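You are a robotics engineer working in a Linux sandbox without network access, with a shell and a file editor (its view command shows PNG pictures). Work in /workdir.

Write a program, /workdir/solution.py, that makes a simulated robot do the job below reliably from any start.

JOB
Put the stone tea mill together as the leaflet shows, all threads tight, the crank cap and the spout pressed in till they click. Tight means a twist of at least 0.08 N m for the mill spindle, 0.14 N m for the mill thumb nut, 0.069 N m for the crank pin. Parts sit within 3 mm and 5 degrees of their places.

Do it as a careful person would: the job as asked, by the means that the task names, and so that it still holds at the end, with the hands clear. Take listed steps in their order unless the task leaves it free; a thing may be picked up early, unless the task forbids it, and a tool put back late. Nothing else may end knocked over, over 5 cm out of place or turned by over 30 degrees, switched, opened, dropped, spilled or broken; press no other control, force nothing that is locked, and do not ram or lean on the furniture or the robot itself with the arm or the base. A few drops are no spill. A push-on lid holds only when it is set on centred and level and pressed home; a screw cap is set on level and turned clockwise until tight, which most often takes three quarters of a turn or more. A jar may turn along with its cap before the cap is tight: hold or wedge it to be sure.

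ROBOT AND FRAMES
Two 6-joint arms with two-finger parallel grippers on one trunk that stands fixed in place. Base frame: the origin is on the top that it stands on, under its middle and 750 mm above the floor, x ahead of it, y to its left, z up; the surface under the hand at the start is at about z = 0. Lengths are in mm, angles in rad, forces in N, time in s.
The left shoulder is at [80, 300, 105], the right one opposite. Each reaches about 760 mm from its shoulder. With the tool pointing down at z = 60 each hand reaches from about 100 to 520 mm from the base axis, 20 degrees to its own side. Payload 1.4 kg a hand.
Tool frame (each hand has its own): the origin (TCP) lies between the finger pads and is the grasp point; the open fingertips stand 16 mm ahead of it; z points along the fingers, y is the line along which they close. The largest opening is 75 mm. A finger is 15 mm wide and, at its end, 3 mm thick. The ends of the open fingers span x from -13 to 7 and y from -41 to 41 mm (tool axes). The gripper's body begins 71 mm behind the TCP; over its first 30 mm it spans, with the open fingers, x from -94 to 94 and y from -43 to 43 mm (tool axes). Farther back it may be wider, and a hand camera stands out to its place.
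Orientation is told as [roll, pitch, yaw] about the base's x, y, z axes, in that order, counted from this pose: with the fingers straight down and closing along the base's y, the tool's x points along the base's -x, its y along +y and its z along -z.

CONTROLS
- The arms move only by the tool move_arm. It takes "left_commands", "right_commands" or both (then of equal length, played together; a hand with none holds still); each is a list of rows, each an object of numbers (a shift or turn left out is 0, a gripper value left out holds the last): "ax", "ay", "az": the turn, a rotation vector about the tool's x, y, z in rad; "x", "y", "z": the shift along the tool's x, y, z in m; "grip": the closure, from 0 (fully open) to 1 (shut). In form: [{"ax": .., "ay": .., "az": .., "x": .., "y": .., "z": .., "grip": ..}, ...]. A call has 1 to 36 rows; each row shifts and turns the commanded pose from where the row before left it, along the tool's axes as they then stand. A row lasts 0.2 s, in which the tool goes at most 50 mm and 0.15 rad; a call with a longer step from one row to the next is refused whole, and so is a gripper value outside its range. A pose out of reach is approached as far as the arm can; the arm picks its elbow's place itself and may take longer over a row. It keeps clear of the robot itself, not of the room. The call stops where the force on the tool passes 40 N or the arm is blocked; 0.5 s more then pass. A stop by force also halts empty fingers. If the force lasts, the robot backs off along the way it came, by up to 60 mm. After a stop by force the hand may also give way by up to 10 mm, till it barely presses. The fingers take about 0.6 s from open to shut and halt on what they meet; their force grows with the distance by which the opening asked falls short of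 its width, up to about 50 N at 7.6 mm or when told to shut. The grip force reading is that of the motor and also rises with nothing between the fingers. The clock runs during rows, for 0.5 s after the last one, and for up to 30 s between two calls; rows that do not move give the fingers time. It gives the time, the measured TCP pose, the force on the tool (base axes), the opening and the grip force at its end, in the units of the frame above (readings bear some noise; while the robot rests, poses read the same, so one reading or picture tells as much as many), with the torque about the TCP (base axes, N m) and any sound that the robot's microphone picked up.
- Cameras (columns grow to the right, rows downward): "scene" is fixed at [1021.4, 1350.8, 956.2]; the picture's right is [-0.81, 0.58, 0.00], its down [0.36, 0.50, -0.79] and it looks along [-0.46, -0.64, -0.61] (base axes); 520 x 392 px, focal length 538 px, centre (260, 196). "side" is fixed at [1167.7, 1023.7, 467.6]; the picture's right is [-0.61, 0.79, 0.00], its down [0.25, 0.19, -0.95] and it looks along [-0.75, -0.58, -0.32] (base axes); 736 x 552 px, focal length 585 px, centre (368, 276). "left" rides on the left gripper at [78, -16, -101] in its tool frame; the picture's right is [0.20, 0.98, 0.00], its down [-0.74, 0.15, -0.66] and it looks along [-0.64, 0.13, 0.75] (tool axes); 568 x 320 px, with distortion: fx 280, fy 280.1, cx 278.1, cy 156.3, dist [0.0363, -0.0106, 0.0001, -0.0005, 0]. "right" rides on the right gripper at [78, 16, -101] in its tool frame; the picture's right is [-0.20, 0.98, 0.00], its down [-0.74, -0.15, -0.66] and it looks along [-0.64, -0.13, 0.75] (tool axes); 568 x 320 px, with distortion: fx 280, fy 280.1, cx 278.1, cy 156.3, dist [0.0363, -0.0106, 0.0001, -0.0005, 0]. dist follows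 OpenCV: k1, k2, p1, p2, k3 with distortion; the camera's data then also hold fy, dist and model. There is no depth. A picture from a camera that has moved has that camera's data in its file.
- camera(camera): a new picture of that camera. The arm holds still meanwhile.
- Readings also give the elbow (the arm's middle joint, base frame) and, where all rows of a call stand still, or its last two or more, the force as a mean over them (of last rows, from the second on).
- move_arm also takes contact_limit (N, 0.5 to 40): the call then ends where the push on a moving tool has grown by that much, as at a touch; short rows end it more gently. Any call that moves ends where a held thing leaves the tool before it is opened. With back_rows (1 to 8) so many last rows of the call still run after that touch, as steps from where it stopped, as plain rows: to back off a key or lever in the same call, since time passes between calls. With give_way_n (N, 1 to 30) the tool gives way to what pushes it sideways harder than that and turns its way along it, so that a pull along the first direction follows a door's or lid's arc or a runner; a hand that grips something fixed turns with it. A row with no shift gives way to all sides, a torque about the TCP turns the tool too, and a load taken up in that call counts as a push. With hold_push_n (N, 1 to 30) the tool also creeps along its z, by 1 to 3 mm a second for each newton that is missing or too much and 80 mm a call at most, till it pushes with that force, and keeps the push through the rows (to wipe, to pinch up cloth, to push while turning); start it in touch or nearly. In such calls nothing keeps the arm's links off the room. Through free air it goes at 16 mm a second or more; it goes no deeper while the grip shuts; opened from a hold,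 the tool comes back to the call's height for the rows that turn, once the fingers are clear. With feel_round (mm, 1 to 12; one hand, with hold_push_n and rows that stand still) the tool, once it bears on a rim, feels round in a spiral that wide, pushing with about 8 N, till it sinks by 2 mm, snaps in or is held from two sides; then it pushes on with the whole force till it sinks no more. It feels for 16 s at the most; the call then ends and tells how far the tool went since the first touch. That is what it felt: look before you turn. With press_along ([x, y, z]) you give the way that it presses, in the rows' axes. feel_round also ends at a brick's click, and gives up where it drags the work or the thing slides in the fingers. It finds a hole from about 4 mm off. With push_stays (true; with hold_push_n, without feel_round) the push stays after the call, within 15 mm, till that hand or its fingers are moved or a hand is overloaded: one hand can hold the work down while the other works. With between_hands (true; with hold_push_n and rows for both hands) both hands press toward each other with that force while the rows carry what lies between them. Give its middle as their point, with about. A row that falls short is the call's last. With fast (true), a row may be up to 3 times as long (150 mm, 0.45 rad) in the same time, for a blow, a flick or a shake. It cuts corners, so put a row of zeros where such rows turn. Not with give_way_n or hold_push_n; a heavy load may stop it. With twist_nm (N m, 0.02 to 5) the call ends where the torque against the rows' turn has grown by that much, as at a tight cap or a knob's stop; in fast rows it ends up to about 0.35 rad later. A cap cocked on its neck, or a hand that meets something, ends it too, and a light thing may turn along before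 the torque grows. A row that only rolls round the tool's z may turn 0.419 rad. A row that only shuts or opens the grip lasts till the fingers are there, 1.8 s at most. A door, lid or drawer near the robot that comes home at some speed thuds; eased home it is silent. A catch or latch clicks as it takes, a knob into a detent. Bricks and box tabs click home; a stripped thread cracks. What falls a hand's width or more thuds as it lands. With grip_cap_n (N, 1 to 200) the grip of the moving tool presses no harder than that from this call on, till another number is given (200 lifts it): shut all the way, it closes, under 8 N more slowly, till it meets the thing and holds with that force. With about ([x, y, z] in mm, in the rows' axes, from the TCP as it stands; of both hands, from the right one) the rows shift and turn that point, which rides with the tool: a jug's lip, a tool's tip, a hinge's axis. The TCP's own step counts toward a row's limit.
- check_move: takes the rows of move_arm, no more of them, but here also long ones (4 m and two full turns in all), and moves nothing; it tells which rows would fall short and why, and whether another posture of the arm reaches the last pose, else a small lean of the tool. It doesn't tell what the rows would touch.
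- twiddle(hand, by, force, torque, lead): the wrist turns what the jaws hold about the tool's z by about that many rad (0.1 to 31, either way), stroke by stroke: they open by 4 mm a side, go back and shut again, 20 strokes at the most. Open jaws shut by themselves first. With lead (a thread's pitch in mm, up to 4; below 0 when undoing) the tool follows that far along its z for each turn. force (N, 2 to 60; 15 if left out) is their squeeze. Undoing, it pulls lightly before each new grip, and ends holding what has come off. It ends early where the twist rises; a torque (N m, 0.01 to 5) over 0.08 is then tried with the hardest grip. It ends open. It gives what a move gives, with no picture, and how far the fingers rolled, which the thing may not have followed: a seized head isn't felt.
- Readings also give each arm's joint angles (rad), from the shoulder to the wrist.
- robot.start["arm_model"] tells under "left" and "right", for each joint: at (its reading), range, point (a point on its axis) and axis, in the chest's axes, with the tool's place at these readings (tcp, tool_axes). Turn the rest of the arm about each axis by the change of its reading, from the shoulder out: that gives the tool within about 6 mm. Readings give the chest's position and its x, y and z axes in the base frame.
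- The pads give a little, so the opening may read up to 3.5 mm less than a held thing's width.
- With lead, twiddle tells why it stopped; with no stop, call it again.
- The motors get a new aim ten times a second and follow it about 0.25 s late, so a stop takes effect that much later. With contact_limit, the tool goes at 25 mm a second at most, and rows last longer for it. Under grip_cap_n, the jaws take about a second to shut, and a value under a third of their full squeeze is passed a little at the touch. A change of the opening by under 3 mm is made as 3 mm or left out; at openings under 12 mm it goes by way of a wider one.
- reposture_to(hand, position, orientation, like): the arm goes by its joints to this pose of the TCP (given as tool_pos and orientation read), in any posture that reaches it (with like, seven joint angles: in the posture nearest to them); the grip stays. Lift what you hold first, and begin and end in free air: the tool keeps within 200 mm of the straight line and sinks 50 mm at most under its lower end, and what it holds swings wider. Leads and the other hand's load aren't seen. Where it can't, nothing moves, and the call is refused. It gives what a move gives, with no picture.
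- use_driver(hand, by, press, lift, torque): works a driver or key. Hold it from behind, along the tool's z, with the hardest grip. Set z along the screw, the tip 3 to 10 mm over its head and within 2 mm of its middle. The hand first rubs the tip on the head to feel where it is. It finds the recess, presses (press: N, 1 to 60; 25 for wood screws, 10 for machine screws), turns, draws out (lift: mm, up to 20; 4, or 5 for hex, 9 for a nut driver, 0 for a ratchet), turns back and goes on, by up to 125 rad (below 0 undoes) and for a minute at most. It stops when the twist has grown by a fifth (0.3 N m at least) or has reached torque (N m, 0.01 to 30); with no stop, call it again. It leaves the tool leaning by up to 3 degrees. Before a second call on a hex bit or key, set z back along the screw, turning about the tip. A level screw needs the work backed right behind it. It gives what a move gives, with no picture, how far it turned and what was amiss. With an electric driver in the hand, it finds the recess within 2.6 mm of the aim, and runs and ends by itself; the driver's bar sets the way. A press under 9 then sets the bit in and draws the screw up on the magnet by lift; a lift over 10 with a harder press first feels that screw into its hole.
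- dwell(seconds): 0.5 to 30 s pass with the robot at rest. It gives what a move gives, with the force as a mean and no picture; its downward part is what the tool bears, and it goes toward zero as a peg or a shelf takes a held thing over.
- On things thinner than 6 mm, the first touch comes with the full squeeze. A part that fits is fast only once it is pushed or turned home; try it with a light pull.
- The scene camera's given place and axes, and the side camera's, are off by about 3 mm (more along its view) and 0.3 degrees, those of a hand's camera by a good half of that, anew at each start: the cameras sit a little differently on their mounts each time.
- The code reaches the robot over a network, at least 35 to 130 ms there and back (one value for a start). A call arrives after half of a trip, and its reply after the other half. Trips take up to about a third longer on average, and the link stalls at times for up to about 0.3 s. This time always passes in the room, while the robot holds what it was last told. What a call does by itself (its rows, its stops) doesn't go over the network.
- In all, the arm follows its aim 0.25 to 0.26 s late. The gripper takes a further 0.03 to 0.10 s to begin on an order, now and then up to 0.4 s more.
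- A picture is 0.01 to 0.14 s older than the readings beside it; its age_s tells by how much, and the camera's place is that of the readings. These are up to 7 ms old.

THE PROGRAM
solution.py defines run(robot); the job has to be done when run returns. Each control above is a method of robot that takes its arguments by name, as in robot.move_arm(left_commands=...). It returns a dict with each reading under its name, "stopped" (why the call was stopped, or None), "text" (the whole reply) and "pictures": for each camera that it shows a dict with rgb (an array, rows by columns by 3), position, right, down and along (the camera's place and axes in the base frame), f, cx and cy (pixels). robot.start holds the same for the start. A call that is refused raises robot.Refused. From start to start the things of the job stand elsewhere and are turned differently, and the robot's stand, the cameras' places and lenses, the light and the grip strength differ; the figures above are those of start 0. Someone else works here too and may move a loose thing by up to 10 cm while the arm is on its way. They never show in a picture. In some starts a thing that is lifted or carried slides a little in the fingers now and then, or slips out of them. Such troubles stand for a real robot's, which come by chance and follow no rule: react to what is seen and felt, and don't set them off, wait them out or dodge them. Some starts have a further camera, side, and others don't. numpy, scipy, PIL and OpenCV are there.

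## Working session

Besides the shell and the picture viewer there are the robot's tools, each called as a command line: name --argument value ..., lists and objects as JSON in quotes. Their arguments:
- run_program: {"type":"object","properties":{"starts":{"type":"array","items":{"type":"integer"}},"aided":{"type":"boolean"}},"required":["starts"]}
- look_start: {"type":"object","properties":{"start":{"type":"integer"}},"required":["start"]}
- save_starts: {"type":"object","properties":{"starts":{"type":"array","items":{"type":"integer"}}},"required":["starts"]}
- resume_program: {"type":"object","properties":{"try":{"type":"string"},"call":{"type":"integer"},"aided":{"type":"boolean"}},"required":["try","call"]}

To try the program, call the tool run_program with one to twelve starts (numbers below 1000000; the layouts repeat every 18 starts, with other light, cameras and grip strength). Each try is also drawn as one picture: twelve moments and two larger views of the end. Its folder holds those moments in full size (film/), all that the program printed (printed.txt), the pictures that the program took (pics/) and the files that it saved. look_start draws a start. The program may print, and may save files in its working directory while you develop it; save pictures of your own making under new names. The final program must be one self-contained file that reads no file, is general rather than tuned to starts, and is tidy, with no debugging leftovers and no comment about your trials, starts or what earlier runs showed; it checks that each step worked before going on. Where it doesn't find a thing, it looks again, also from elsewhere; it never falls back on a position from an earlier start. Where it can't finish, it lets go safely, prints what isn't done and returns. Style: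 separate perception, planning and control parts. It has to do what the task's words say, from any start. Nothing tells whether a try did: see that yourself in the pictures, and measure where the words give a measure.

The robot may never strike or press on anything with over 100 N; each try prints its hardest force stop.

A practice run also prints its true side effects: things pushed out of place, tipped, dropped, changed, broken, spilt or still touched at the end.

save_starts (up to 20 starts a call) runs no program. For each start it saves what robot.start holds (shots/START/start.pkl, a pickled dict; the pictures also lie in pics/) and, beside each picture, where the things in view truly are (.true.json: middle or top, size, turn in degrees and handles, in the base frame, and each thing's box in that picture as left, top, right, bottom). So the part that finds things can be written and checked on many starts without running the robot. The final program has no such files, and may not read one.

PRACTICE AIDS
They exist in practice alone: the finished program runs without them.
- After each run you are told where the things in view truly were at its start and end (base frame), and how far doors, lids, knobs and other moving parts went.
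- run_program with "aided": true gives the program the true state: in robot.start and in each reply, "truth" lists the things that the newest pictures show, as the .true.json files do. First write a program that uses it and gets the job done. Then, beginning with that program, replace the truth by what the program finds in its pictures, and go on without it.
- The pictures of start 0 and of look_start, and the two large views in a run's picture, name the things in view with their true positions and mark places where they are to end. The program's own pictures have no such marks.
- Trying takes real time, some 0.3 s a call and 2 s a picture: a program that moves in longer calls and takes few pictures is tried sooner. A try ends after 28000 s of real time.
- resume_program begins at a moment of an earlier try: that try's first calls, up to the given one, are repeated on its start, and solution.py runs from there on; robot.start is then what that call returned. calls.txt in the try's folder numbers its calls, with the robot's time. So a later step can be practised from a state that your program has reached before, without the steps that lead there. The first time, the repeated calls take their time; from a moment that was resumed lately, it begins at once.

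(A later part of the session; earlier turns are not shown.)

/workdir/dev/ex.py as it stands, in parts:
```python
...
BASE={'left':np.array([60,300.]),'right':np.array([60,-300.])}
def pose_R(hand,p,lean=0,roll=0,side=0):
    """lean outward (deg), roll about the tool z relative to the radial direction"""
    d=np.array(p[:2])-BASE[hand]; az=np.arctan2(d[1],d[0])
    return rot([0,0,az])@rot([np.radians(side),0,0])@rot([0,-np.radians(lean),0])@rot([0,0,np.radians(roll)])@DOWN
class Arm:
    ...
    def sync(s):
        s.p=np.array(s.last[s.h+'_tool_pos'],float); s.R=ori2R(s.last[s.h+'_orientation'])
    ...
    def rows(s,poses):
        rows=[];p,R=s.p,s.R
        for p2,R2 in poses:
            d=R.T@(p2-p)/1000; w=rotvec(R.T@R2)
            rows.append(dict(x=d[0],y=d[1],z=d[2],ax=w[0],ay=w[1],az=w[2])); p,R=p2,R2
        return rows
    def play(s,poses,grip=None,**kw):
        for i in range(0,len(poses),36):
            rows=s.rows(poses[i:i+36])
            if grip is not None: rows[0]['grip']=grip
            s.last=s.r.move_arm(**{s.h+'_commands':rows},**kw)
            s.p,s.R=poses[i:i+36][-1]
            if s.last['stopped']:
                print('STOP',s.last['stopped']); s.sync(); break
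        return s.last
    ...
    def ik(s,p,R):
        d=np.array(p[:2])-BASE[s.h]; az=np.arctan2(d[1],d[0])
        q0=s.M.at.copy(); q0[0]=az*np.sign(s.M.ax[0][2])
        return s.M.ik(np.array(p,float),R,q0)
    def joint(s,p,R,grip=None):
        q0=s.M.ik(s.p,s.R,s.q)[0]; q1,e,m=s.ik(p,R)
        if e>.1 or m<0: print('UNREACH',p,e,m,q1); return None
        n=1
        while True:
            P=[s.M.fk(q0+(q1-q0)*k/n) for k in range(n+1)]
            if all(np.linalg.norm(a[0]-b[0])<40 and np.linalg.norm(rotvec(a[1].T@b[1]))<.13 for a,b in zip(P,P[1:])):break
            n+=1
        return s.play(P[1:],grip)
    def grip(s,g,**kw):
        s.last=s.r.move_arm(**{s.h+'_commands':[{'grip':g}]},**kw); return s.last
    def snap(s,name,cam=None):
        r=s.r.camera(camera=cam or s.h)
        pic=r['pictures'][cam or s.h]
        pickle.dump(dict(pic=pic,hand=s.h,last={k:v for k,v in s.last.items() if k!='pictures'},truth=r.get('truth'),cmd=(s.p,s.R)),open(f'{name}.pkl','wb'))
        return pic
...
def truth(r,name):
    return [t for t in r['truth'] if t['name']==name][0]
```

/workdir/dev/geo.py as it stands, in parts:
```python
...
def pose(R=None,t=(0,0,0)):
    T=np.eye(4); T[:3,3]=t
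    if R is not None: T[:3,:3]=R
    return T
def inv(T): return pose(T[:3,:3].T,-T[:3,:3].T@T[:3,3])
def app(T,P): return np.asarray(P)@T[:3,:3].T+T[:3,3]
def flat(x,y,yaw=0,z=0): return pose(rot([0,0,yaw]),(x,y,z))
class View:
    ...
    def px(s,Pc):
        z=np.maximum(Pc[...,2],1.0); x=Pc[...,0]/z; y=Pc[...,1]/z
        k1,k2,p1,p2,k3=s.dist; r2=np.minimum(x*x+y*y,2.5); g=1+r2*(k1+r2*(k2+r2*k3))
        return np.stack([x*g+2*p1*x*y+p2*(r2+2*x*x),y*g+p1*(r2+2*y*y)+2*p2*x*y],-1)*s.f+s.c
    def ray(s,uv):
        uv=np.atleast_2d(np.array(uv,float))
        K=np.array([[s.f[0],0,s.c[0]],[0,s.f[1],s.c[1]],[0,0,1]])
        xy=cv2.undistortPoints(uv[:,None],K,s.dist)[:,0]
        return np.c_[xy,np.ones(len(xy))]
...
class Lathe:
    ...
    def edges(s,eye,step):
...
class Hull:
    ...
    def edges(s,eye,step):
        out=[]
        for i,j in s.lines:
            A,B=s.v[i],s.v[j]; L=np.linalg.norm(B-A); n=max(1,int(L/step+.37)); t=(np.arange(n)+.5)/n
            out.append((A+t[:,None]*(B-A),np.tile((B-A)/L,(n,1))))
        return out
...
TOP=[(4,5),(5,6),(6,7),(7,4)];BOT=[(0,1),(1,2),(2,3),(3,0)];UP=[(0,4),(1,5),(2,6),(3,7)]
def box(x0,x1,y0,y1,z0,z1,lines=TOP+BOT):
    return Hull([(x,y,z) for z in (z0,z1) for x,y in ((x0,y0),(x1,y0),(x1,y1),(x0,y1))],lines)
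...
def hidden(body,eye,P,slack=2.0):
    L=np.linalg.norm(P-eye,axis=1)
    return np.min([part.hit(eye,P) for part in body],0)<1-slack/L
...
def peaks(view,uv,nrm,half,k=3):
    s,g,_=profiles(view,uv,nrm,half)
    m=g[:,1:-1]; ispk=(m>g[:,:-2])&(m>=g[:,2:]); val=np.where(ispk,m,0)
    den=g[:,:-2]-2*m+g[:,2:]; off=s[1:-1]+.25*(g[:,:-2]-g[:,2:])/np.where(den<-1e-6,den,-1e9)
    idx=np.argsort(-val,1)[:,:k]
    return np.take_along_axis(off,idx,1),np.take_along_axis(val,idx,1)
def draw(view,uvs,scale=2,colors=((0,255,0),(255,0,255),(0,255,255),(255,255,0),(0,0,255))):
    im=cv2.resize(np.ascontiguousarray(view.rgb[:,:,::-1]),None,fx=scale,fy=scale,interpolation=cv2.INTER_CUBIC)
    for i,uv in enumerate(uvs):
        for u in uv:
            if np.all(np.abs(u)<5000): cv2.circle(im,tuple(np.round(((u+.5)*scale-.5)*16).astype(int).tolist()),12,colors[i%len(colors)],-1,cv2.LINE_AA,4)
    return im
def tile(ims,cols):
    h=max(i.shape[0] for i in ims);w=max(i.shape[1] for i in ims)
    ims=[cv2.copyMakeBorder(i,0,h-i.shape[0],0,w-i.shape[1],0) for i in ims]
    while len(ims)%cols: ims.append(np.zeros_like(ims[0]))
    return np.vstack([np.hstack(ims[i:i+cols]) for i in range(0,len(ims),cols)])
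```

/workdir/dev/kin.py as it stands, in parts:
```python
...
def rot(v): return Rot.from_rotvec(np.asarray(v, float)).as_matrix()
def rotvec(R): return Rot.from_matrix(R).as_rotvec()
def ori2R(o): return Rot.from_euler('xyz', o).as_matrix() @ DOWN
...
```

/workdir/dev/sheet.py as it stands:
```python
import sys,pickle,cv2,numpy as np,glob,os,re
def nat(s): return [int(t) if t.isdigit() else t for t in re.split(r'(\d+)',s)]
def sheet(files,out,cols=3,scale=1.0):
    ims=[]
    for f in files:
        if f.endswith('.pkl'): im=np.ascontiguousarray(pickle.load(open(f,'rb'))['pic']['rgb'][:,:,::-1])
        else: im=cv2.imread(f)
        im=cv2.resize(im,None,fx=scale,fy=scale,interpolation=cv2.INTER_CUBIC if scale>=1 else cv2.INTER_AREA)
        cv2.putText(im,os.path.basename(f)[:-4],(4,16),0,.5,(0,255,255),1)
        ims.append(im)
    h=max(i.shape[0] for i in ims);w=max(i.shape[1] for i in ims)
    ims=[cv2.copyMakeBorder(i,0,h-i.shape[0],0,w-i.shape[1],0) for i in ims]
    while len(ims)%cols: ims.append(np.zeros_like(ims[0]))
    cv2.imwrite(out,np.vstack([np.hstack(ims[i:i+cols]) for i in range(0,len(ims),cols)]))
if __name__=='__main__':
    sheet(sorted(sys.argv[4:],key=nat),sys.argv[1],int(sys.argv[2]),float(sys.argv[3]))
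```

View /workdir/tmp/a.png

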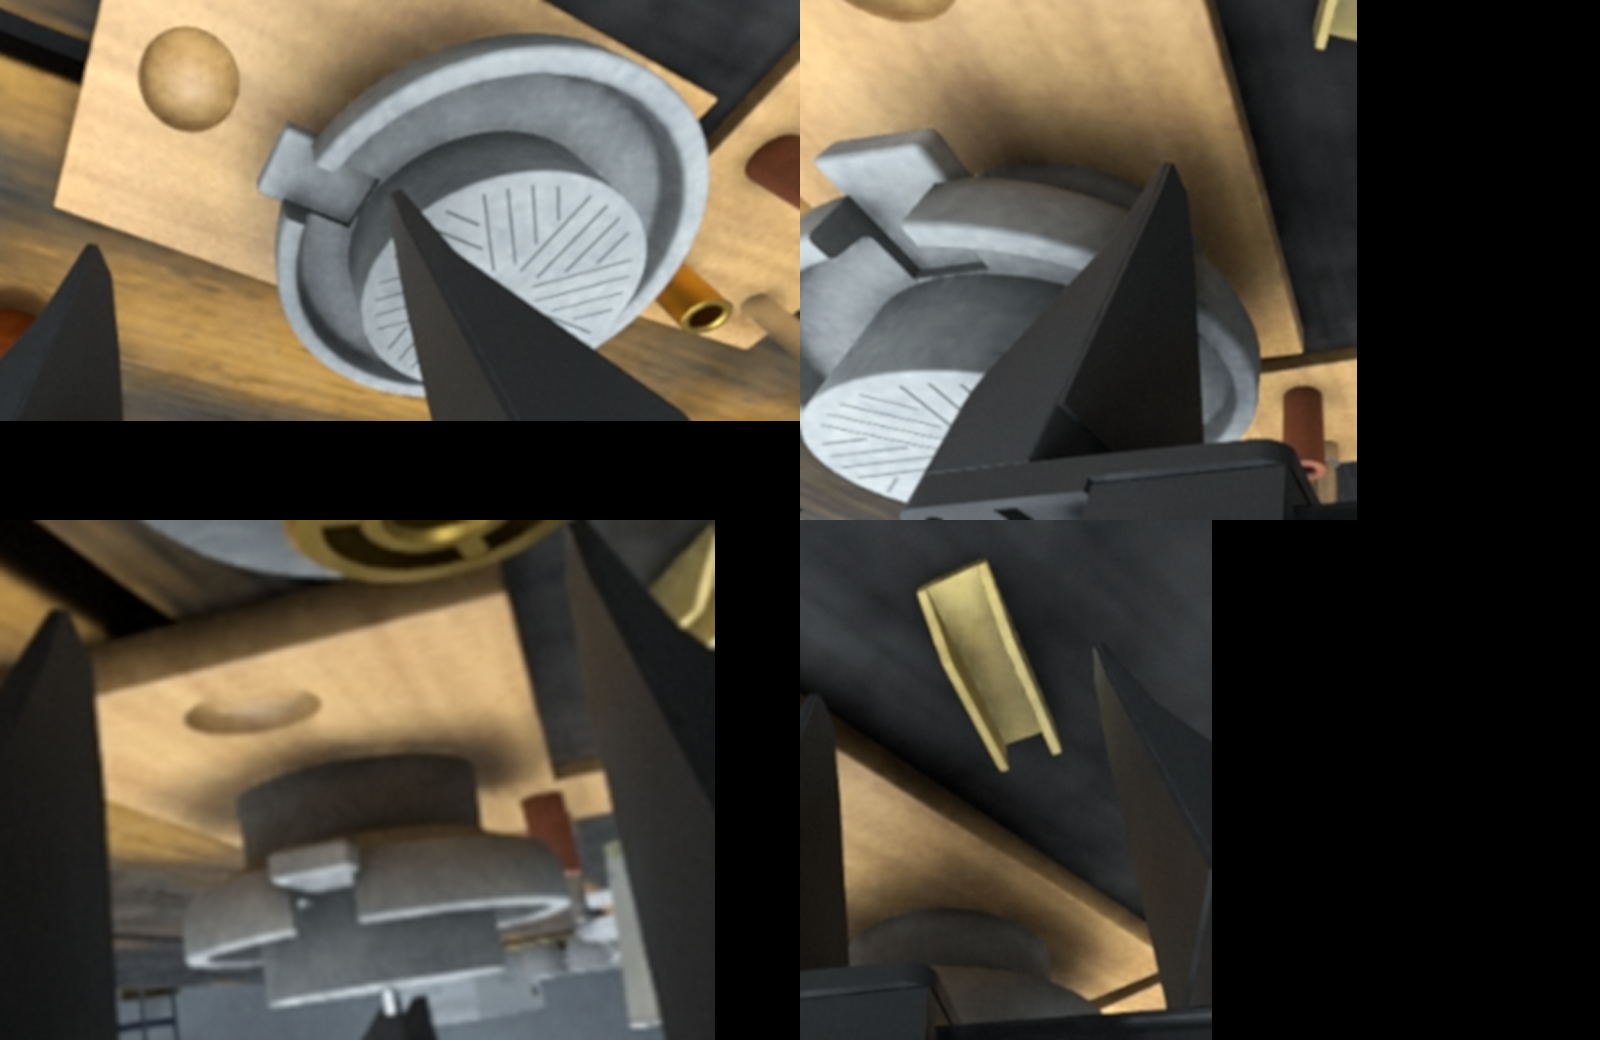

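```bash
cd /workdir; python3 - <<'EOF'
import re
s=open('dev/ex.py').read()
s=s.replace("""            if s.last['stopped']:
                print('STOP',s.last['stopped']); s.sync(); break""","""            if s.last['stopped'] or 'out of reach' in s.last['text']:
                print('STOP',s.last['stopped'],[l for l in s.last['text'].split('\\n') if 'reach' in l]); s.sync(); break""")
s=s.replace("""        return s.play(P[1:],grip)""","""        for i in range(1,len(P),36):
            c=s.r.check_move(**{s.h+'_commands':s.rows(P[i:i+36])})
            if 'fall short' in c['text']: print('SHORT',p,c['text'][:150]); return None
            s.play(P[i:i+36],grip)
        return s.last""")
open('dev/ex.py','w').write(s)
EOF
cat > solution.py <<'EOF'
import sys; sys.path.insert(0,'/workdir/dev')
from ex import *
def run(robot):
    L=Arm(robot,'left');R=Arm(robot,'right')
    rng=np.random.default_rng(0)
    def go(A,p,lean,roll=0,name=None,side=0):
        if A.joint(p,pose_R(A.h,p,lean,roll,side)) is None: return
        if name: A.snap(name)
        return True
    b=truth(robot.start,'mill base'); a=np.radians(b['yaw']); c=np.array(b['centre'][:2])-43*np.array([np.cos(a),np.sin(a)])
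    pb=np.array(truth(robot.start,'peg board')['centre'][:2])
    A=L if c[1]>0 else R
    p=A.pos; go(A,[p[0],p[1],220],25)
    lf=[t for t in robot.start['truth'] if t['name']=='leaflet']
    if lf and A is R:
        go(R,[540,-140,190],40,-15)
        for g in (0,.2,.4,.6,.8,1): R.grip(g); R.snap(f'fingR{int(g*10)}')
        R.grip(0); go(R,[400,-200,220],25)
    k=0
    def tour(A,c,zs,n,tag):
        nonlocal k
        i=0;tries=0
        while i<n and tries<2000:
            tries+=1
            d=c-BASE[A.h]; d/=np.linalg.norm(d)
            p=np.r_[c+rng.uniform(-45,45,2)-d*rng.uniform(0,40),rng.uniform(*zs)]; lean=rng.uniform(0,30); roll=rng.uniform(-80,80)*(i%2); side=rng.uniform(-10,10)*(i%3==0)
            q,e,m=A.ik(p,pose_R(A.h,p,lean,roll,side))
            if e>.1 or m<.03: continue
            if go(A,p,lean,roll,f'{tag}{k}',side): k+=1
            i+=1
    go(A,np.r_[c,200],25)
    tour(A,c,(150,220),22,'mill')
    go(A,np.r_[c,200],25)
    if A is R:
        go(A,[300,-300,200],15); A=L; go(A,[350,250,200],25)
    go(A,np.r_[pb,190],25)
    tour(A,pb,(135,160),12,'peg')
    go(A,np.r_[pb,190],25)
    if A is L and c[1]<0:
        go(A,np.r_[c,200],30); tour(A,c,(150,220),10,'millL')
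    if A is L and c[1]>0:
        go(A,np.r_[c,200],25)
        if go(A,[60,620,200],25):
            for g in (0,.2,.4,.6,.8,1): A.grip(g); A.snap(f'fingL{int(g*10)}')
EOF
```

```text
(no output)
```

run_program --starts '[1,5]' --aided true

```text
start 1: the program ran to its end; ended at 114 s after 165 calls; force stops 0; side effects: none; picture: runs/005_start1/film.png
truly, at the start (base frame, mm): mill base middle [315.0, -73.0, 55.0], turned -93.0 degrees; brass sleeve middle [320.0, 112.0, 30.0], turned -89.0 degrees; runner stone middle [229.0, -313.0, 23.0], turned 96.0 degrees; crank grip middle [252.0, 111.0, 32.0], turned -89.0 degrees; copper hopper middle [506.0, -213.0, 25.0], turned -112.0 degrees; hopper lid middle [441.0, -339.0, 17.0], turned -107.0 degrees; powder bowl middle [75.0, 122.0, 17.0], turned -107.0 degrees; powder sieve middle [169.0, 262.0, 9.0], turned -106.0 degrees; mill spindle middle [319.0, 180.0, 40.0], turned -89.0 degrees; mill thumb nut middle [183.0, 177.0, 18.0], turned -89.0 degrees; crank pin middle [251.0, 179.0, 43.0], turned -89.0 degrees; crank cap middle [184.0, 109.0, 18.0], turned -89.0 degrees; bamboo spout middle [178.0, -129.0, 9.0], turned -115.0 degrees; peg board middle [251.0, 145.0, 10.0], turned -89.0 degrees; paper cup middle [203.0, 453.0, 73.0], turned -78.0 degrees; leaflet middle [665.0, -126.0, 133.0], turned -89.0 degrees
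truly, at the end (base frame, mm): mill base middle [315.0, -73.0, 55.0], turned -93.0 degrees; brass sleeve middle [320.0, 112.0, 30.0], turned -89.0 degrees; runner stone middle [229.0, -313.0, 23.0], turned 96.0 degrees; crank grip middle [252.0, 111.0, 32.0], turned -89.0 degrees; copper hopper middle [506.0, -213.0, 25.0], turned -112.0 degrees; hopper lid middle [441.0, -339.0, 17.0], turned -107.0 degrees; powder bowl middle [75.0, 122.0, 17.0], turned -107.0 degrees; powder sieve middle [169.0, 262.0, 9.0], turned -106.0 degrees; mill spindle middle [319.0, 180.0, 40.0], turned -89.0 degrees; mill thumb nut middle [183.0, 177.0, 18.0], turned -89.0 degrees; crank pin middle [251.0, 179.0, 43.0], turned -89.0 degrees; crank cap middle [184.0, 109.0, 18.0], turned -89.0 degrees; bamboo spout middle [178.0, -129.0, 9.0], turned -115.0 degrees; peg board middle [251.0, 145.0, 10.0], turned -89.0 degrees; leaflet middle [665.0, -126.0, 133.0], turned -89.0 degrees

start 5: the program ran to its end; ended at 92 s after 128 calls; force stops 0; side effects: none; picture: runs/005_start5/film.png
truly, at the start (base frame, mm): mill base middle [281.0, 568.0, 55.0], turned 94.0 degrees; brass sleeve middle [270.0, 389.0, 30.0], turned 90.0 degrees; runner stone middle [375.0, 833.0, 23.0], turned -112.0 degrees; crank grip middle [338.0, 389.0, 32.0], turned 90.0 degrees; copper hopper middle [102.0, 700.0, 25.0], turned 117.0 degrees; hopper lid middle [193.0, 828.0, 17.0], turned 102.0 degrees; powder bowl middle [402.0, 239.0, 17.0], turned 110.0 degrees; powder sieve middle [316.0, 202.0, 9.0], turned 82.0 degrees; mill spindle middle [270.0, 321.0, 40.0], turned 90.0 degrees; mill thumb nut middle [406.0, 321.0, 18.0], turned 90.0 degrees; crank pin middle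 [338.0, 321.0, 43.0], turned 90.0 degrees; crank cap middle [406.0, 389.0, 18.0], turned 90.0 degrees; bamboo spout middle [470.0, 546.0, 9.0], turned 76.0 degrees; paper cup middle [388.0, -192.0, 73.0], turned 100.0 degrees; peg board middle [338.0, 355.0, 10.0], turned 90.0 degrees; paper cup middle [397.0, 47.0, 73.0], turned 102.0 degrees
truly, at the end (base frame, mm): mill base middle [281.0, 568.0, 55.0], turned 94.0 degrees; brass sleeve middle [270.0, 389.0, 30.0], turned 90.0 degrees; runner stone middle [375.0, 833.0, 23.0], turned -112.0 degrees; crank grip middle [338.0, 389.0, 32.0], turned 90.0 degrees; copper hopper middle [102.0, 700.0, 25.0], turned 117.0 degrees; hopper lid middle [193.0, 828.0, 17.0], turned 102.0 degrees; powder bowl middle [402.0, 239.0, 17.0], turned 110.0 degrees; powder sieve middle [316.0, 202.0, 9.0], turned 82.0 degrees; mill spindle middle [270.0, 321.0, 40.0], turned 90.0 degrees; mill thumb nut middle [406.0, 321.0, 18.0], turned 90.0 degrees; crank pin middle [338.0, 321.0, 43.0], turned 90.0 degrees; crank cap middle [406.0, 389.0, 18.0], turned 90.0 degrees; bamboo spout middle [470.0, 546.0, 9.0], turned 76.0 degrees; paper cup middle [388.0, -192.0, 73.0], turned 100.0 degrees; leaflet middle [-107.0, 679.0, 133.0], turned 89.0 degrees; paper cup middle [397.0, 47.0, 73.0], turned 102.0 degrees
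```

```bash
cd /workdir; cat runs/005_start*/printed.txt; python3 dev/sheet.py tmp/a.png 2 1.5 runs/005_start1/fingR{0,6}.pkl runs/005_start5/fingL{0,6}.pkl; cp runs/005_start1/film/03* tmp/b.png;  python3 -c "
import cv2;print(cv2.imread('tmp/b.png').shape)"
```

```text
(400, 640, 3)
```

View /workdir/tmp/a.png

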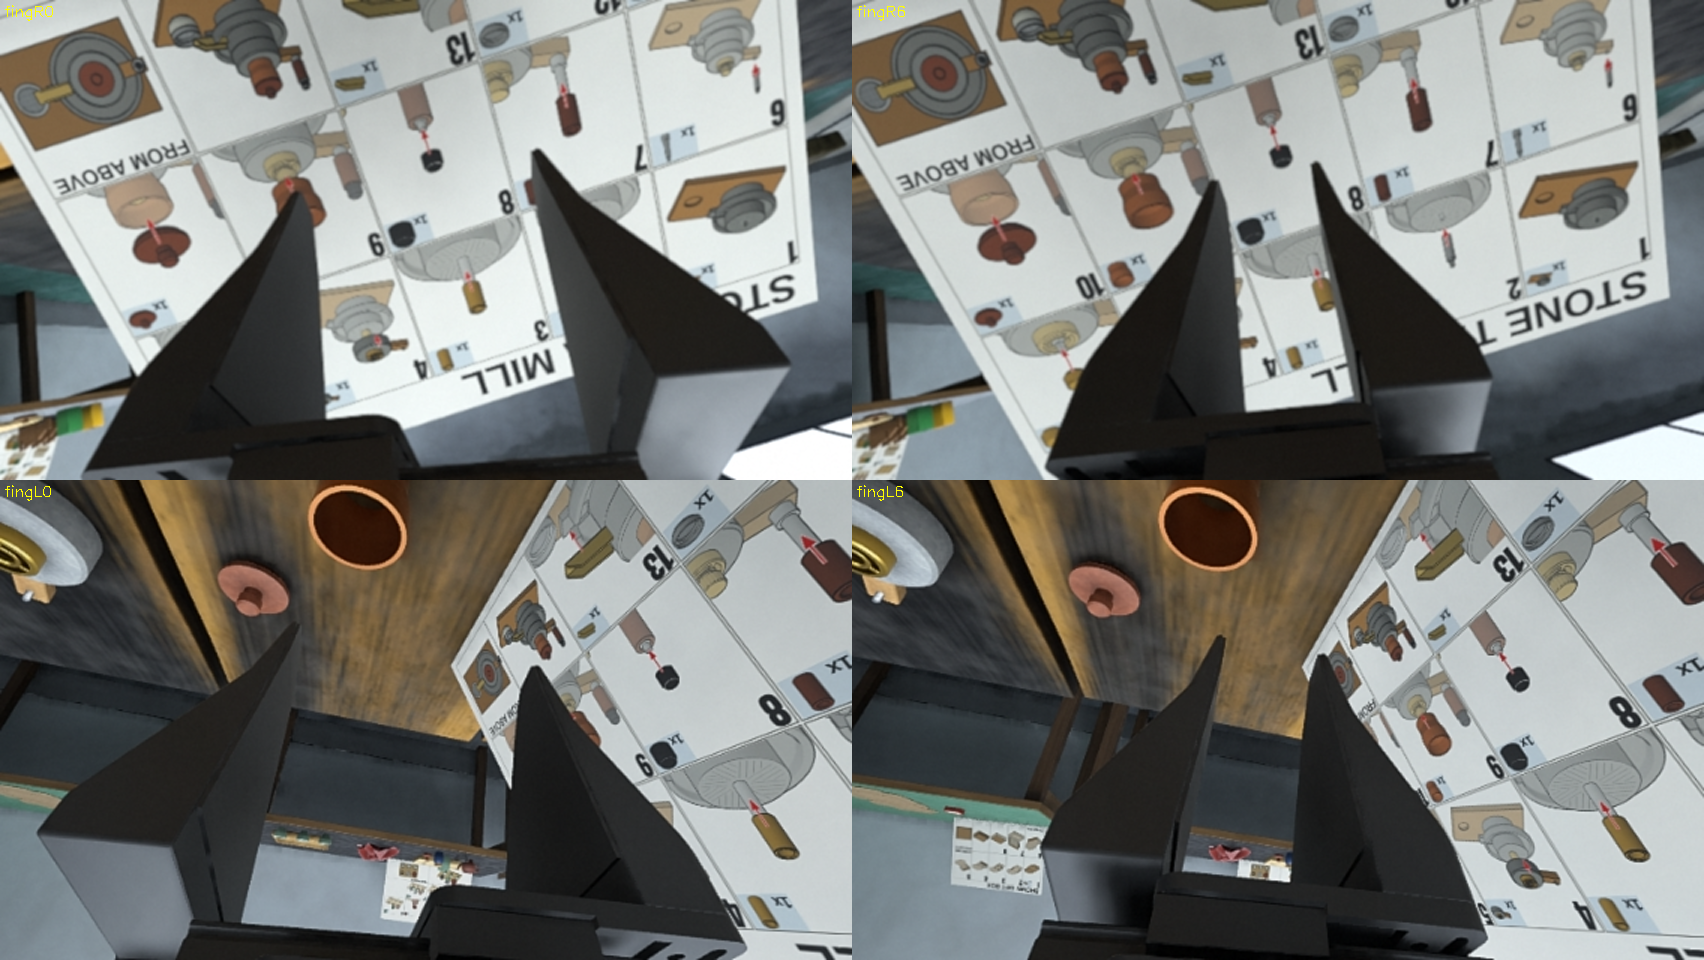

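```bash
cd /workdir; cat > tmp/t1.py <<'EOF'
import sys; sys.path.insert(0,'dev')
from geo import *
import pickle
def load(f):
    d=pickle.load(open(f,'rb')); v=View(d['pic']); h=d['hand']; l=d['last']
    v.tool=pose(ori2R(l[h+'_orientation']),l[h+'_tool_pos']); v.gap=l[h+'_finger_gap']; v.q=np.array(l[h+'_joint angles']); v.hand=h
    return v
a=load('runs/005_start1/fingR0.pkl');b=load('runs/005_start1/fingR6.pkl')
print(a.gap,b.gap); M=inv(a.tool)@a.T; print(np.round(M,4))
for f in ('runs/005_start1/mill3.pkl','runs/005_start5/mill3.pkl','runs/005_start5/mill8.pkl'):
    c=load(f); print(np.round(inv(c.tool)@c.T,4)[:3].tolist())
for sg,p,q in [(1,(537,150),(464,162)),(1,(598,452),(500,400)),(1,(656,378),(515,386)),(1,(790,365),(640,379)),(1,(760,323),(618,335)),(1,(582,202),(495,212)),
  (-1,(298,192),(362,180)),(-1,(313,215),(374,202)),(-1,(255,252),(332,240)),(-1,(138,378),(238,360)),(-1,(85,468),(193,460)),(-1,(210,386),(315,373))]:
    A=np.zeros((3,3));B=np.zeros(3)
    for v,u in ((a,p),(b,q)):
        d=M[:3,:3]@v.ray(np.array(u)/1.5-.17)[0]; d/=np.linalg.norm(d); o=M[:3,3]-[0,sg*v.gap/2,0]
        P=np.eye(3)-np.outer(d,d);A+=P;B+=P@o
    print(sg,np.round(np.linalg.solve(A,B),1))
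EOF
python3 tmp/t1.py
```

```text
74.9 30.0
[[-2.013000e-01 -7.378000e-01 -6.443000e-01  7.802260e+01]
 [ 9.795000e-01 -1.529000e-01 -1.309000e-01  1.650890e+01]
 [-1.900000e-03 -6.574000e-01  7.535000e-01 -1.006784e+02]
 [ 0.000000e+00  0.000000e+00  0.000000e+00  1.000000e+00]]
[[-0.2005, -0.7375, -0.6449, 78.5716], [0.9797, -0.1532, -0.1295, 17.2246], [-0.0033, -0.6577, 0.7532, -100.8006]]
[[0.2028, -0.7391, -0.6424, 77.5664], [0.9792, 0.1521, 0.1342, -15.3919], [-0.0015, -0.6562, 0.7546, -100.8449]]
[[0.2028, -0.7398, -0.6415, 78.6989], [0.9792, 0.1533, 0.1328, -16.3265], [0.0001, -0.6551, 0.7556, -100.8665]]
1 [ 6.4  2.2 13.7]
1 [ -5.6  -1.5 -63.9]
1 [  8.6   4.5 -63.7]
1 [  6.6  25.1 -63. ]
1 [  9.3  23.8 -56.3]
1 [  4.8   8.2 -11.9]
-1 [ 5.  -1.7 15.9]
-1 [-5.  -0.3 15.9]
-1 [  7.4  -6.5 -15. ]
-1 [ 10.1 -19.7 -52.5]
-1 [  4.6 -25.8 -68.2]
-1 [  7.7  -3.4 -55.6]
```

```bash
cd /workdir; cat >> dev/geo.py <<'EOF'
import pickle
def mount(h):
    s=1 if h=='right' else -1
    R=np.array([[-.2015*s,.9795,0],[-.7385,-.152*s,-.657],[-.6435,-.132*s,.754]]).T
    u,_,v=np.linalg.svd(R); return pose(u@v,(78.1,16.2*s,-100.8))
def load(f):
    d=pickle.load(open(f,'rb')); v=View(d['pic']); h=d['hand']; l=d['last']
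    v.tool=pose(ori2R(l[h+'_orientation']),l[h+'_tool_pos']); v.gap=l[h+'_finger_gap']; v.q=np.array(l[h+'_joint angles']); v.hand=h
    v.truth=d['truth'] or l.get('truth'); v.last=l; v.name=f.split('/')[-1][:-4]; v.fing=fingers(v.gap,h); v.cmd=d['cmd']
    return v
def fingers(gap,h,m=2.0):
    out=[]
    for s in (1,-1):
        def ring(x0,x1,t,z): return [(x,s*(gap/2+y),z) for x in (x0-m,x1+m) for y in (-m,t+m)]
        out+=[Hull(ring(-6,6,3,16+m)+ring(-7,8,8,-12)),Hull(ring(-7,8,8,-12)+ring(-7,10,27,-60)+ring(-7,10,27,-80))]
    out.append(box(-20,22,-70,70,-90,-63))
    return out
def twist(x): return pose(rot(x[3:]),x[:3])
EOF
cat > dev/multi.py <<'EOF'
from geo import *
def visible(v,Tc,scene,k,P,tan):
    """Tc camera pose in world; scene list of (body,T)"""
    Pw=app(scene[k][1],P); Pc=app(inv(Tc),Pw); uv=v.px(Pc)
    ok=(Pc[:,2]>20)&(uv[:,0]>4)&(uv[:,0]<v.w-5)&(uv[:,1]>4)&(uv[:,1]<v.h-5)
    for body,T in scene:
        i=np.flatnonzero(ok)
        if len(i): ok[i]&=~hidden(body,app(inv(T),Tc[:3,3]),app(inv(T),Pw[i]))
    i=np.flatnonzero(ok)
    if hasattr(v,'fing') and len(i):
        M=mount(v.hand); ok[i]&=~hidden(v.fing,M[:3,3],app(M,Pc[i]))
    d=v.px(app(inv(Tc),Pw+.5*tan@scene[k][1][:3,:3].T))-uv; d/=np.linalg.norm(d,axis=1)[:,None]+1e-9
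    return ok,uv,np.c_[-d[:,1],d[:,0]]
def allpts(v,Tc,scene,step=4,vis=True):
    U=[];N=[];O=[];W=[]
    for k,(body,T) in enumerate(scene):
        P,tan,_=edges(body,app(inv(T),Tc[:3,3]),step); W.append(app(T,P))
        if vis:
            ok,uv,n=visible(v,Tc,scene,k,P,tan);U.append(uv);N.append(n);O.append(ok)
    if not vis: return np.vstack(W)
    return np.concatenate(O),np.vstack(U),np.vstack(N),np.vstack(W)
def camjac(v,Tc,W,n):
    Pc=app(inv(Tc),W); u0=v.px(Pc); J=[]
    for i in range(6):
        e=np.zeros(6);e[i]=1e-4
        J.append(((v.px(app(inv(twist(e)),Pc))-u0)*n).sum(1)/1e-4)
    return np.array(J).T
def shift_search(v,uv,n,rad):
    gx=cv2.Sobel(v.img,cv2.CV_32F,1,0)/8;gy=cv2.Sobel(v.img,cv2.CV_32F,0,1)/8
    s=np.arange(-rad,rad+1); S=np.zeros((len(s),len(s)))
    gx=cv2.copyMakeBorder(gx,rad,rad,rad,rad,0);gy=cv2.copyMakeBorder(gy,rad,rad,rad,rad,0)
    for (x,y),(a,b) in zip(np.round(uv).astype(int),n):
        X=gx[y:y+2*rad+1,x:x+2*rad+1];Y=gy[y:y+2*rad+1,x:x+2*rad+1]
        g=np.linalg.norm(a*X+b*Y,axis=2);t=np.linalg.norm(b*X-a*Y,axis=2)
        S+=np.tanh(np.maximum(g-t,0)/6)
    S=cv2.GaussianBlur(S,(0,0),1.5); y,x=np.unravel_index(S.argmax(),S.shape)
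    return np.array([x-rad,y-rad],float)
def measure(v,uv,n,half,sig):
    off,val=peaks(v,uv,n,half)
    sc=np.tanh(val/25)/(1+(off/(2*sig))**2)*(val>4); j=sc.argmax(1); i=np.arange(len(j))
    r=off[i,j]; w=np.tanh(val[i,j]/20)*(val[i,j]>4)/(1+(r/sig)**2)
    return r,w
def bundle(views,make,par,free,sched,step=4,prior=None,camsig=(8,.08),verbose=True):
    """make(par,v)->scene ; v.Tc is refined"""
    for half,sig in sched:
        nf=len(free); H=np.eye(nf)*.05; g=np.zeros(nf); st=[]; res=[]
        for v in views:
            ok,uv,n,W=allpts(v,v.Tc,make(par,v),step); uv,n=uv[ok],n[ok]
            if ok.sum()<5: continue
            r,w=measure(v,uv,n,half,sig); Jc=camjac(v,v.Tc,W[ok],n); Jp=np.zeros((len(r),nf))
            for i,k in enumerate(free):
                W2=allpts(v,v.Tc,make({**par,k:par[k]+1e-4},v),step,False)
                if len(W2)==len(W): Jp[:,i]=((v.px(app(inv(v.Tc),W2[ok]))-uv)*n).sum(1)/1e-4
            P=np.diag([camsig[0]**-2]*3+[camsig[1]**-2]*3); D=inv(v.Tc)@getattr(v,'T0',v.T); e=np.r_[D[:3,3],rotvec(D[:3,:3])]
            A=Jc.T@(w[:,None]*Jc)+P; B=Jc.T@(w[:,None]*Jp); a=Jc.T@(w*r)+P@e; Ai=np.linalg.inv(A)
            H+=Jp.T@(w[:,None]*Jp)-B.T@Ai@B; g+=Jp.T@(w*r)-B.T@Ai@a; st.append((v,Ai,B,a)); res.append(r); v.A=A-P; v.fit=(len(r),np.mean(np.abs(r)<.7))
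        d=np.linalg.solve(H,g) if nf else np.zeros(0)
        for k,x in zip(free,d): par[k]+=x
        for v,Ai,B,a in st: v.Tc=v.Tc@twist(Ai@(a-B@d))
    res=np.concatenate(res)
    if verbose: print('med',np.median(np.abs(res)).round(3),' '.join('%s=%.2f(%.2f)'%(k,par[k],s) for k,s in zip(free,np.sqrt(np.diag(np.linalg.inv(H))))))
    return par
def coarse(v,scene,rad=30):
    for r in (rad,6):
        ok,uv,n,W=allpts(v,v.Tc,scene,6)
        if ok.sum()<5: return
        d=shift_search(v,uv[ok],n[ok],r)/v.f; v.Tc=v.Tc@pose(rot([d[1],-d[0],0]))
def show(v,scene,scale=1.5,step=4):
    ok,uv,n,W=allpts(v,v.Tc,scene,step); im=draw(v,[uv[ok]],scale); cv2.putText(im,v.name,(4,16),0,.5,(0,255,255),1); return im
EOF
cat > dev/millmodel.py <<'EOF'
from multi import *
MILL=dict(bx0=-82,bx1=168,by=82,bh=12,pr=52,z1=50,R=76,Ri=68,zr=74,zf=60,r=48,zt=100,sr=3,st=110,dx=125,dr=20,tx=88,ty=11.5,tz=58,tz0=50,off=43)
def mill(p):
    return [box(p['bx0'],p['bx1'],-p['by'],p['by'],0,p['bh'],TOP),
      Lathe([(p['pr'],p['bh']),(p['pr'],p['z1']-6),(p['R'],p['z1']),(p['R'],p['zr']),(p['Ri'],p['zr']),(p['Ri'],p['zf']),(p['r'],p['zf'])],rings=[0,3,4,5,6],sides=[0,2],gap=.3),
      Lathe([(p['r'],p['zf']),(p['r'],p['zt']),(p['sr'],p['zt']),(p['sr'],p['st']),(0,p['st'])],rings=[1,3],sides=[0,2]),
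      Lathe([(p['dr'],p['bh']+.05),(p['dr']+.1,p['bh']+.05)],rings=[0],at=(p['dx'],0)),
      box(p['R'],p['tx'],-p['ty'],p['ty'],p['tz0'],p['tz'],[(4,5),(5,6),(6,7)])]
def millT(v,p):
    b=v.world['mill base']; return flat(*b['centre'][:2],np.radians(b['yaw']))@flat(-p['off'],0)
def views_of(pattern):
    import glob
    from sheet import nat
    V=[load(f) for f in sorted(glob.glob(pattern),key=nat)]; W={}
    for v in V:
        for t in v.truth: W.setdefault(t['name'],t)
    for v in V: v.world=W; v.Tc=v.T.copy()
    return V
EOF
cat > tmp/t1.py <<'EOF'
import sys; sys.path.insert(0,'dev')
from millmodel import *
V=views_of('runs/005_start1/mill*.pkl')[:2]+views_of('runs/005_start5/mill*.pkl')[:4]
p=dict(MILL); make=lambda p,v:[(mill(p),millT(v,p))]
cv2.imwrite('tmp/a.png',tile([show(v,make(p,v),1) for v in V],3))
EOF
python3 tmp/t1.py
```

```text
(no output)
```

View /workdir/tmp/a.png

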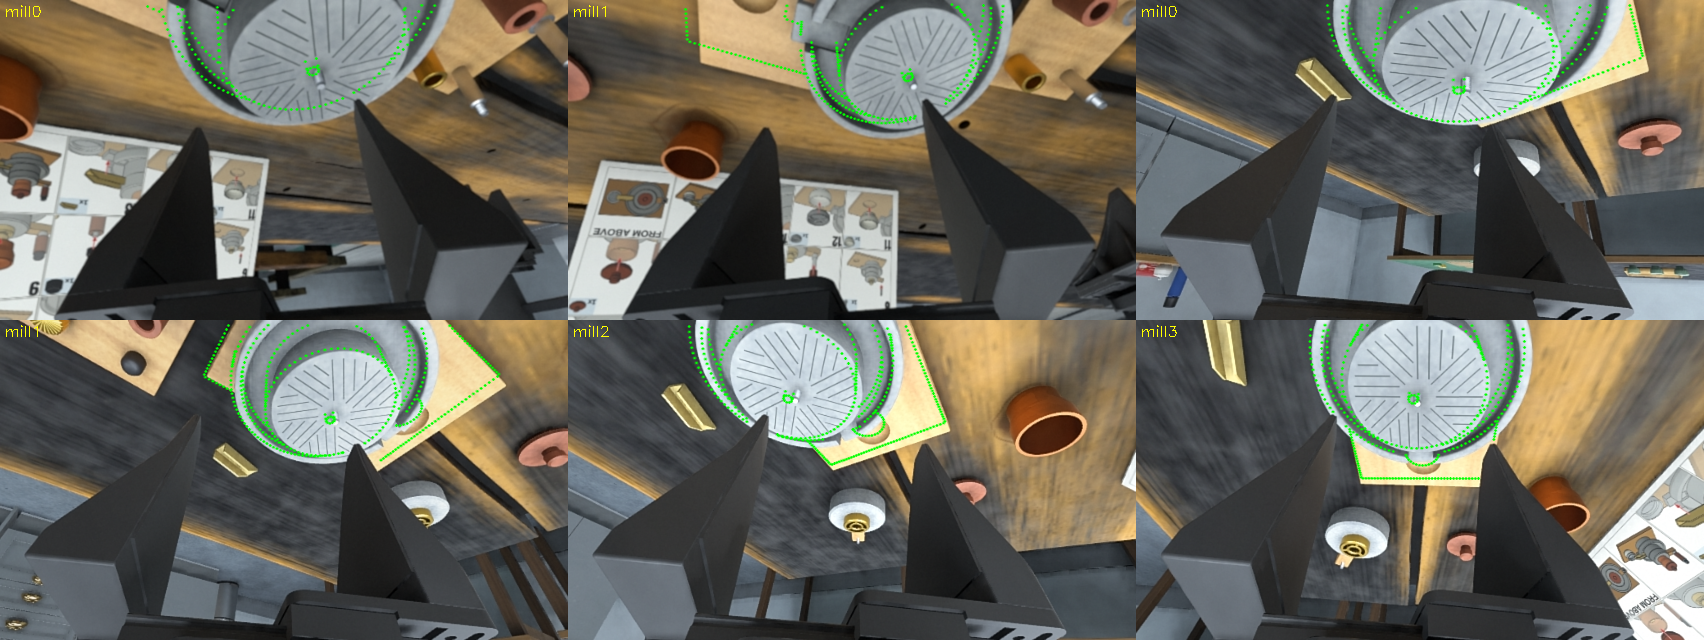

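```bash
cd /workdir; cat > tmp/t1.py <<'EOF'
import sys; sys.path.insert(0,'dev')
from millmodel import *
import time
V=views_of('runs/005_start1/mill*.pkl')+views_of('runs/005_start5/mill*.pkl')+views_of('runs/004_start1/mill*.pkl')+views_of('runs/004_start1/spout*.pkl')+views_of('runs/004_start1/run[0-4].pkl')
p=dict(MILL); make=lambda p,v:[(mill(p),millT(v,p))]
t=time.time()
for v in V: coarse(v,make(p,v))
bundle(V,make,p,[],[(10,4),(10,3),(8,3)])
free=['R','Ri','zr','zf','r','zt','bh','dx','dr','off']
class P(dict): pass
def make(p,v):
    p=dict(p); p['bx0']=p['off']-125;p['bx1']=p['off']+125
    return [(mill(p),millT(v,p))]
free.remove('bh')
bundle(V,make,p,free,[(8,3),(8,2),(6,2),(5,1.5)])
for v in V: v.Tc=v.T.copy(); coarse(v,make(p,v))
bundle(V,make,p,[],[(10,4),(10,3),(8,2),(5,1)])
bundle(V,make,p,free+['pr','tx','ty','tz','sr','st'],[(5,1.5),(4,1),(4,1),(3,.7),(3,.5)])
print(time.time()-t,[(v.name,round(v.fit[1],2)) for v in V])
pickle.dump((p,[v.Tc for v in V]),open('tmp/mill1.pkl','wb'))
cv2.imwrite('tmp/a.png',tile([show(v,make(p,v),1) for v in V[1:70:8]],3))
EOF
python3 tmp/t1.py
```

```text
med 1.202 
med 0.905 R=75.82(0.05) Ri=68.28(0.05) zr=73.60(0.08) zf=61.25(0.11) r=47.01(0.03) zt=99.57(0.07) dx=125.36(0.09) dr=21.40(0.05) off=41.76(0.08)
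med 0.94 
med 0.589 R=76.68(0.07) Ri=69.30(0.06) zr=74.14(0.15) zf=59.33(0.18) r=47.25(0.05) zt=98.48(0.16) dx=124.04(0.11) dr=21.32(0.05) off=40.13(0.11) pr=51.25(0.85) tx=87.70(0.17) ty=13.31(0.15) tz=58.81(0.30) sr=2.09(0.05) st=108.73(0.19)
35.23143529891968 [('mill0', np.float64(0.57)), ('mill1', np.float64(0.65)), ('mill2', np.float64(0.51)), ('mill3', np.float64(0.39)), ('mill4', np.float64(0.48)), ('mill5', np.float64(0.82)), ('mill6', np.float64(0.73)), ('mill7', np.float64(0.43)), ('mill8', np.float64(0.59)), ('mill9', np.float64(0.55)), ('mill10', np.float64(0.65)), ('mill11', np.float64(0.5)), ('mill12', np.float64(0.46)), ('mill13', np.float64(0.41)), ('mill14', np.float64(0.52)), ('mill15', np.float64(0.48)), ('mill16', np.float64(0.5)), ('mill17', np.float64(0.55)), ('mill18', np.float64(0.65)), ('mill19', np.float64(0.42)), ('mill20', np.float64(0.82)), ('mill21', np.float64(0.52)), ('millL34', np.float64(0.52)), ('millL35', np.float64(0.78)), ('millL36', np.float64(0.77)), ('millL37', np.float64(0.48)), ('millL38', np.float64(0.38)), ('millL39', np.float64(0.59)), ('millL40', np.float64(0.52)), ('millL41', np.float64(0.68)), ('millL42', np.float64(0.49)), ('millL43', np.float64(0.56)), ('mill0', np.float64(0.48)), ('mill1', np.float64(0.52)), ('mill2', np.float64(0.61)), ('mill3', np.float64(0.5)), ('mill4', np.float64(0.55)), ('mill5', np.float64(0.49)), ('mill6', np.float64(0.79)), ('mill7', np.float64(0.75)), ('mill8', np.float64(0.64)), ('mill9', np.float64(0.4)), ('mill10', np.float64(0.4)), ('mill11', np.float64(0.69)), ('mill12', np.float64(0.6)), ('mill13', np.float64(0.54)), ('mill14', np.float64(0.61)), ('mill15', np.float64(0.61)), ('mill16', np.float64(0.44)), ('mill17', np.float64(0.38)), ('mill18', np.float64(0.56)), ('mill19', np.float64(0.46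)), ('mill20', np.float64(0.59)), ('mill21', np.float64(0.6)), ('mill0', np.float64(0.45)), ('mill1', np.float64(0.37)), ('mill2', np.float64(0.39)), ('mill3', np.float64(0.37)), ('mill4', np.float64(0.42)), ('mill5', np.float64(0.39)), ('mill6', np.float64(0.65)), ('mill7', np.float64(0.83)), ('mill8', np.float64(0.69)), ('spout0', np.float64(1.0)), ('spout1', np.float64(0.99)), ('spout2', np.float64(0.96)), ('run0', np.float64(1.0)), ('run1', np.float64(1.0)), ('run2', np.float64(0.71)), ('run3', np.float64(0.67)), ('run4', np.float64(0.94))]
```

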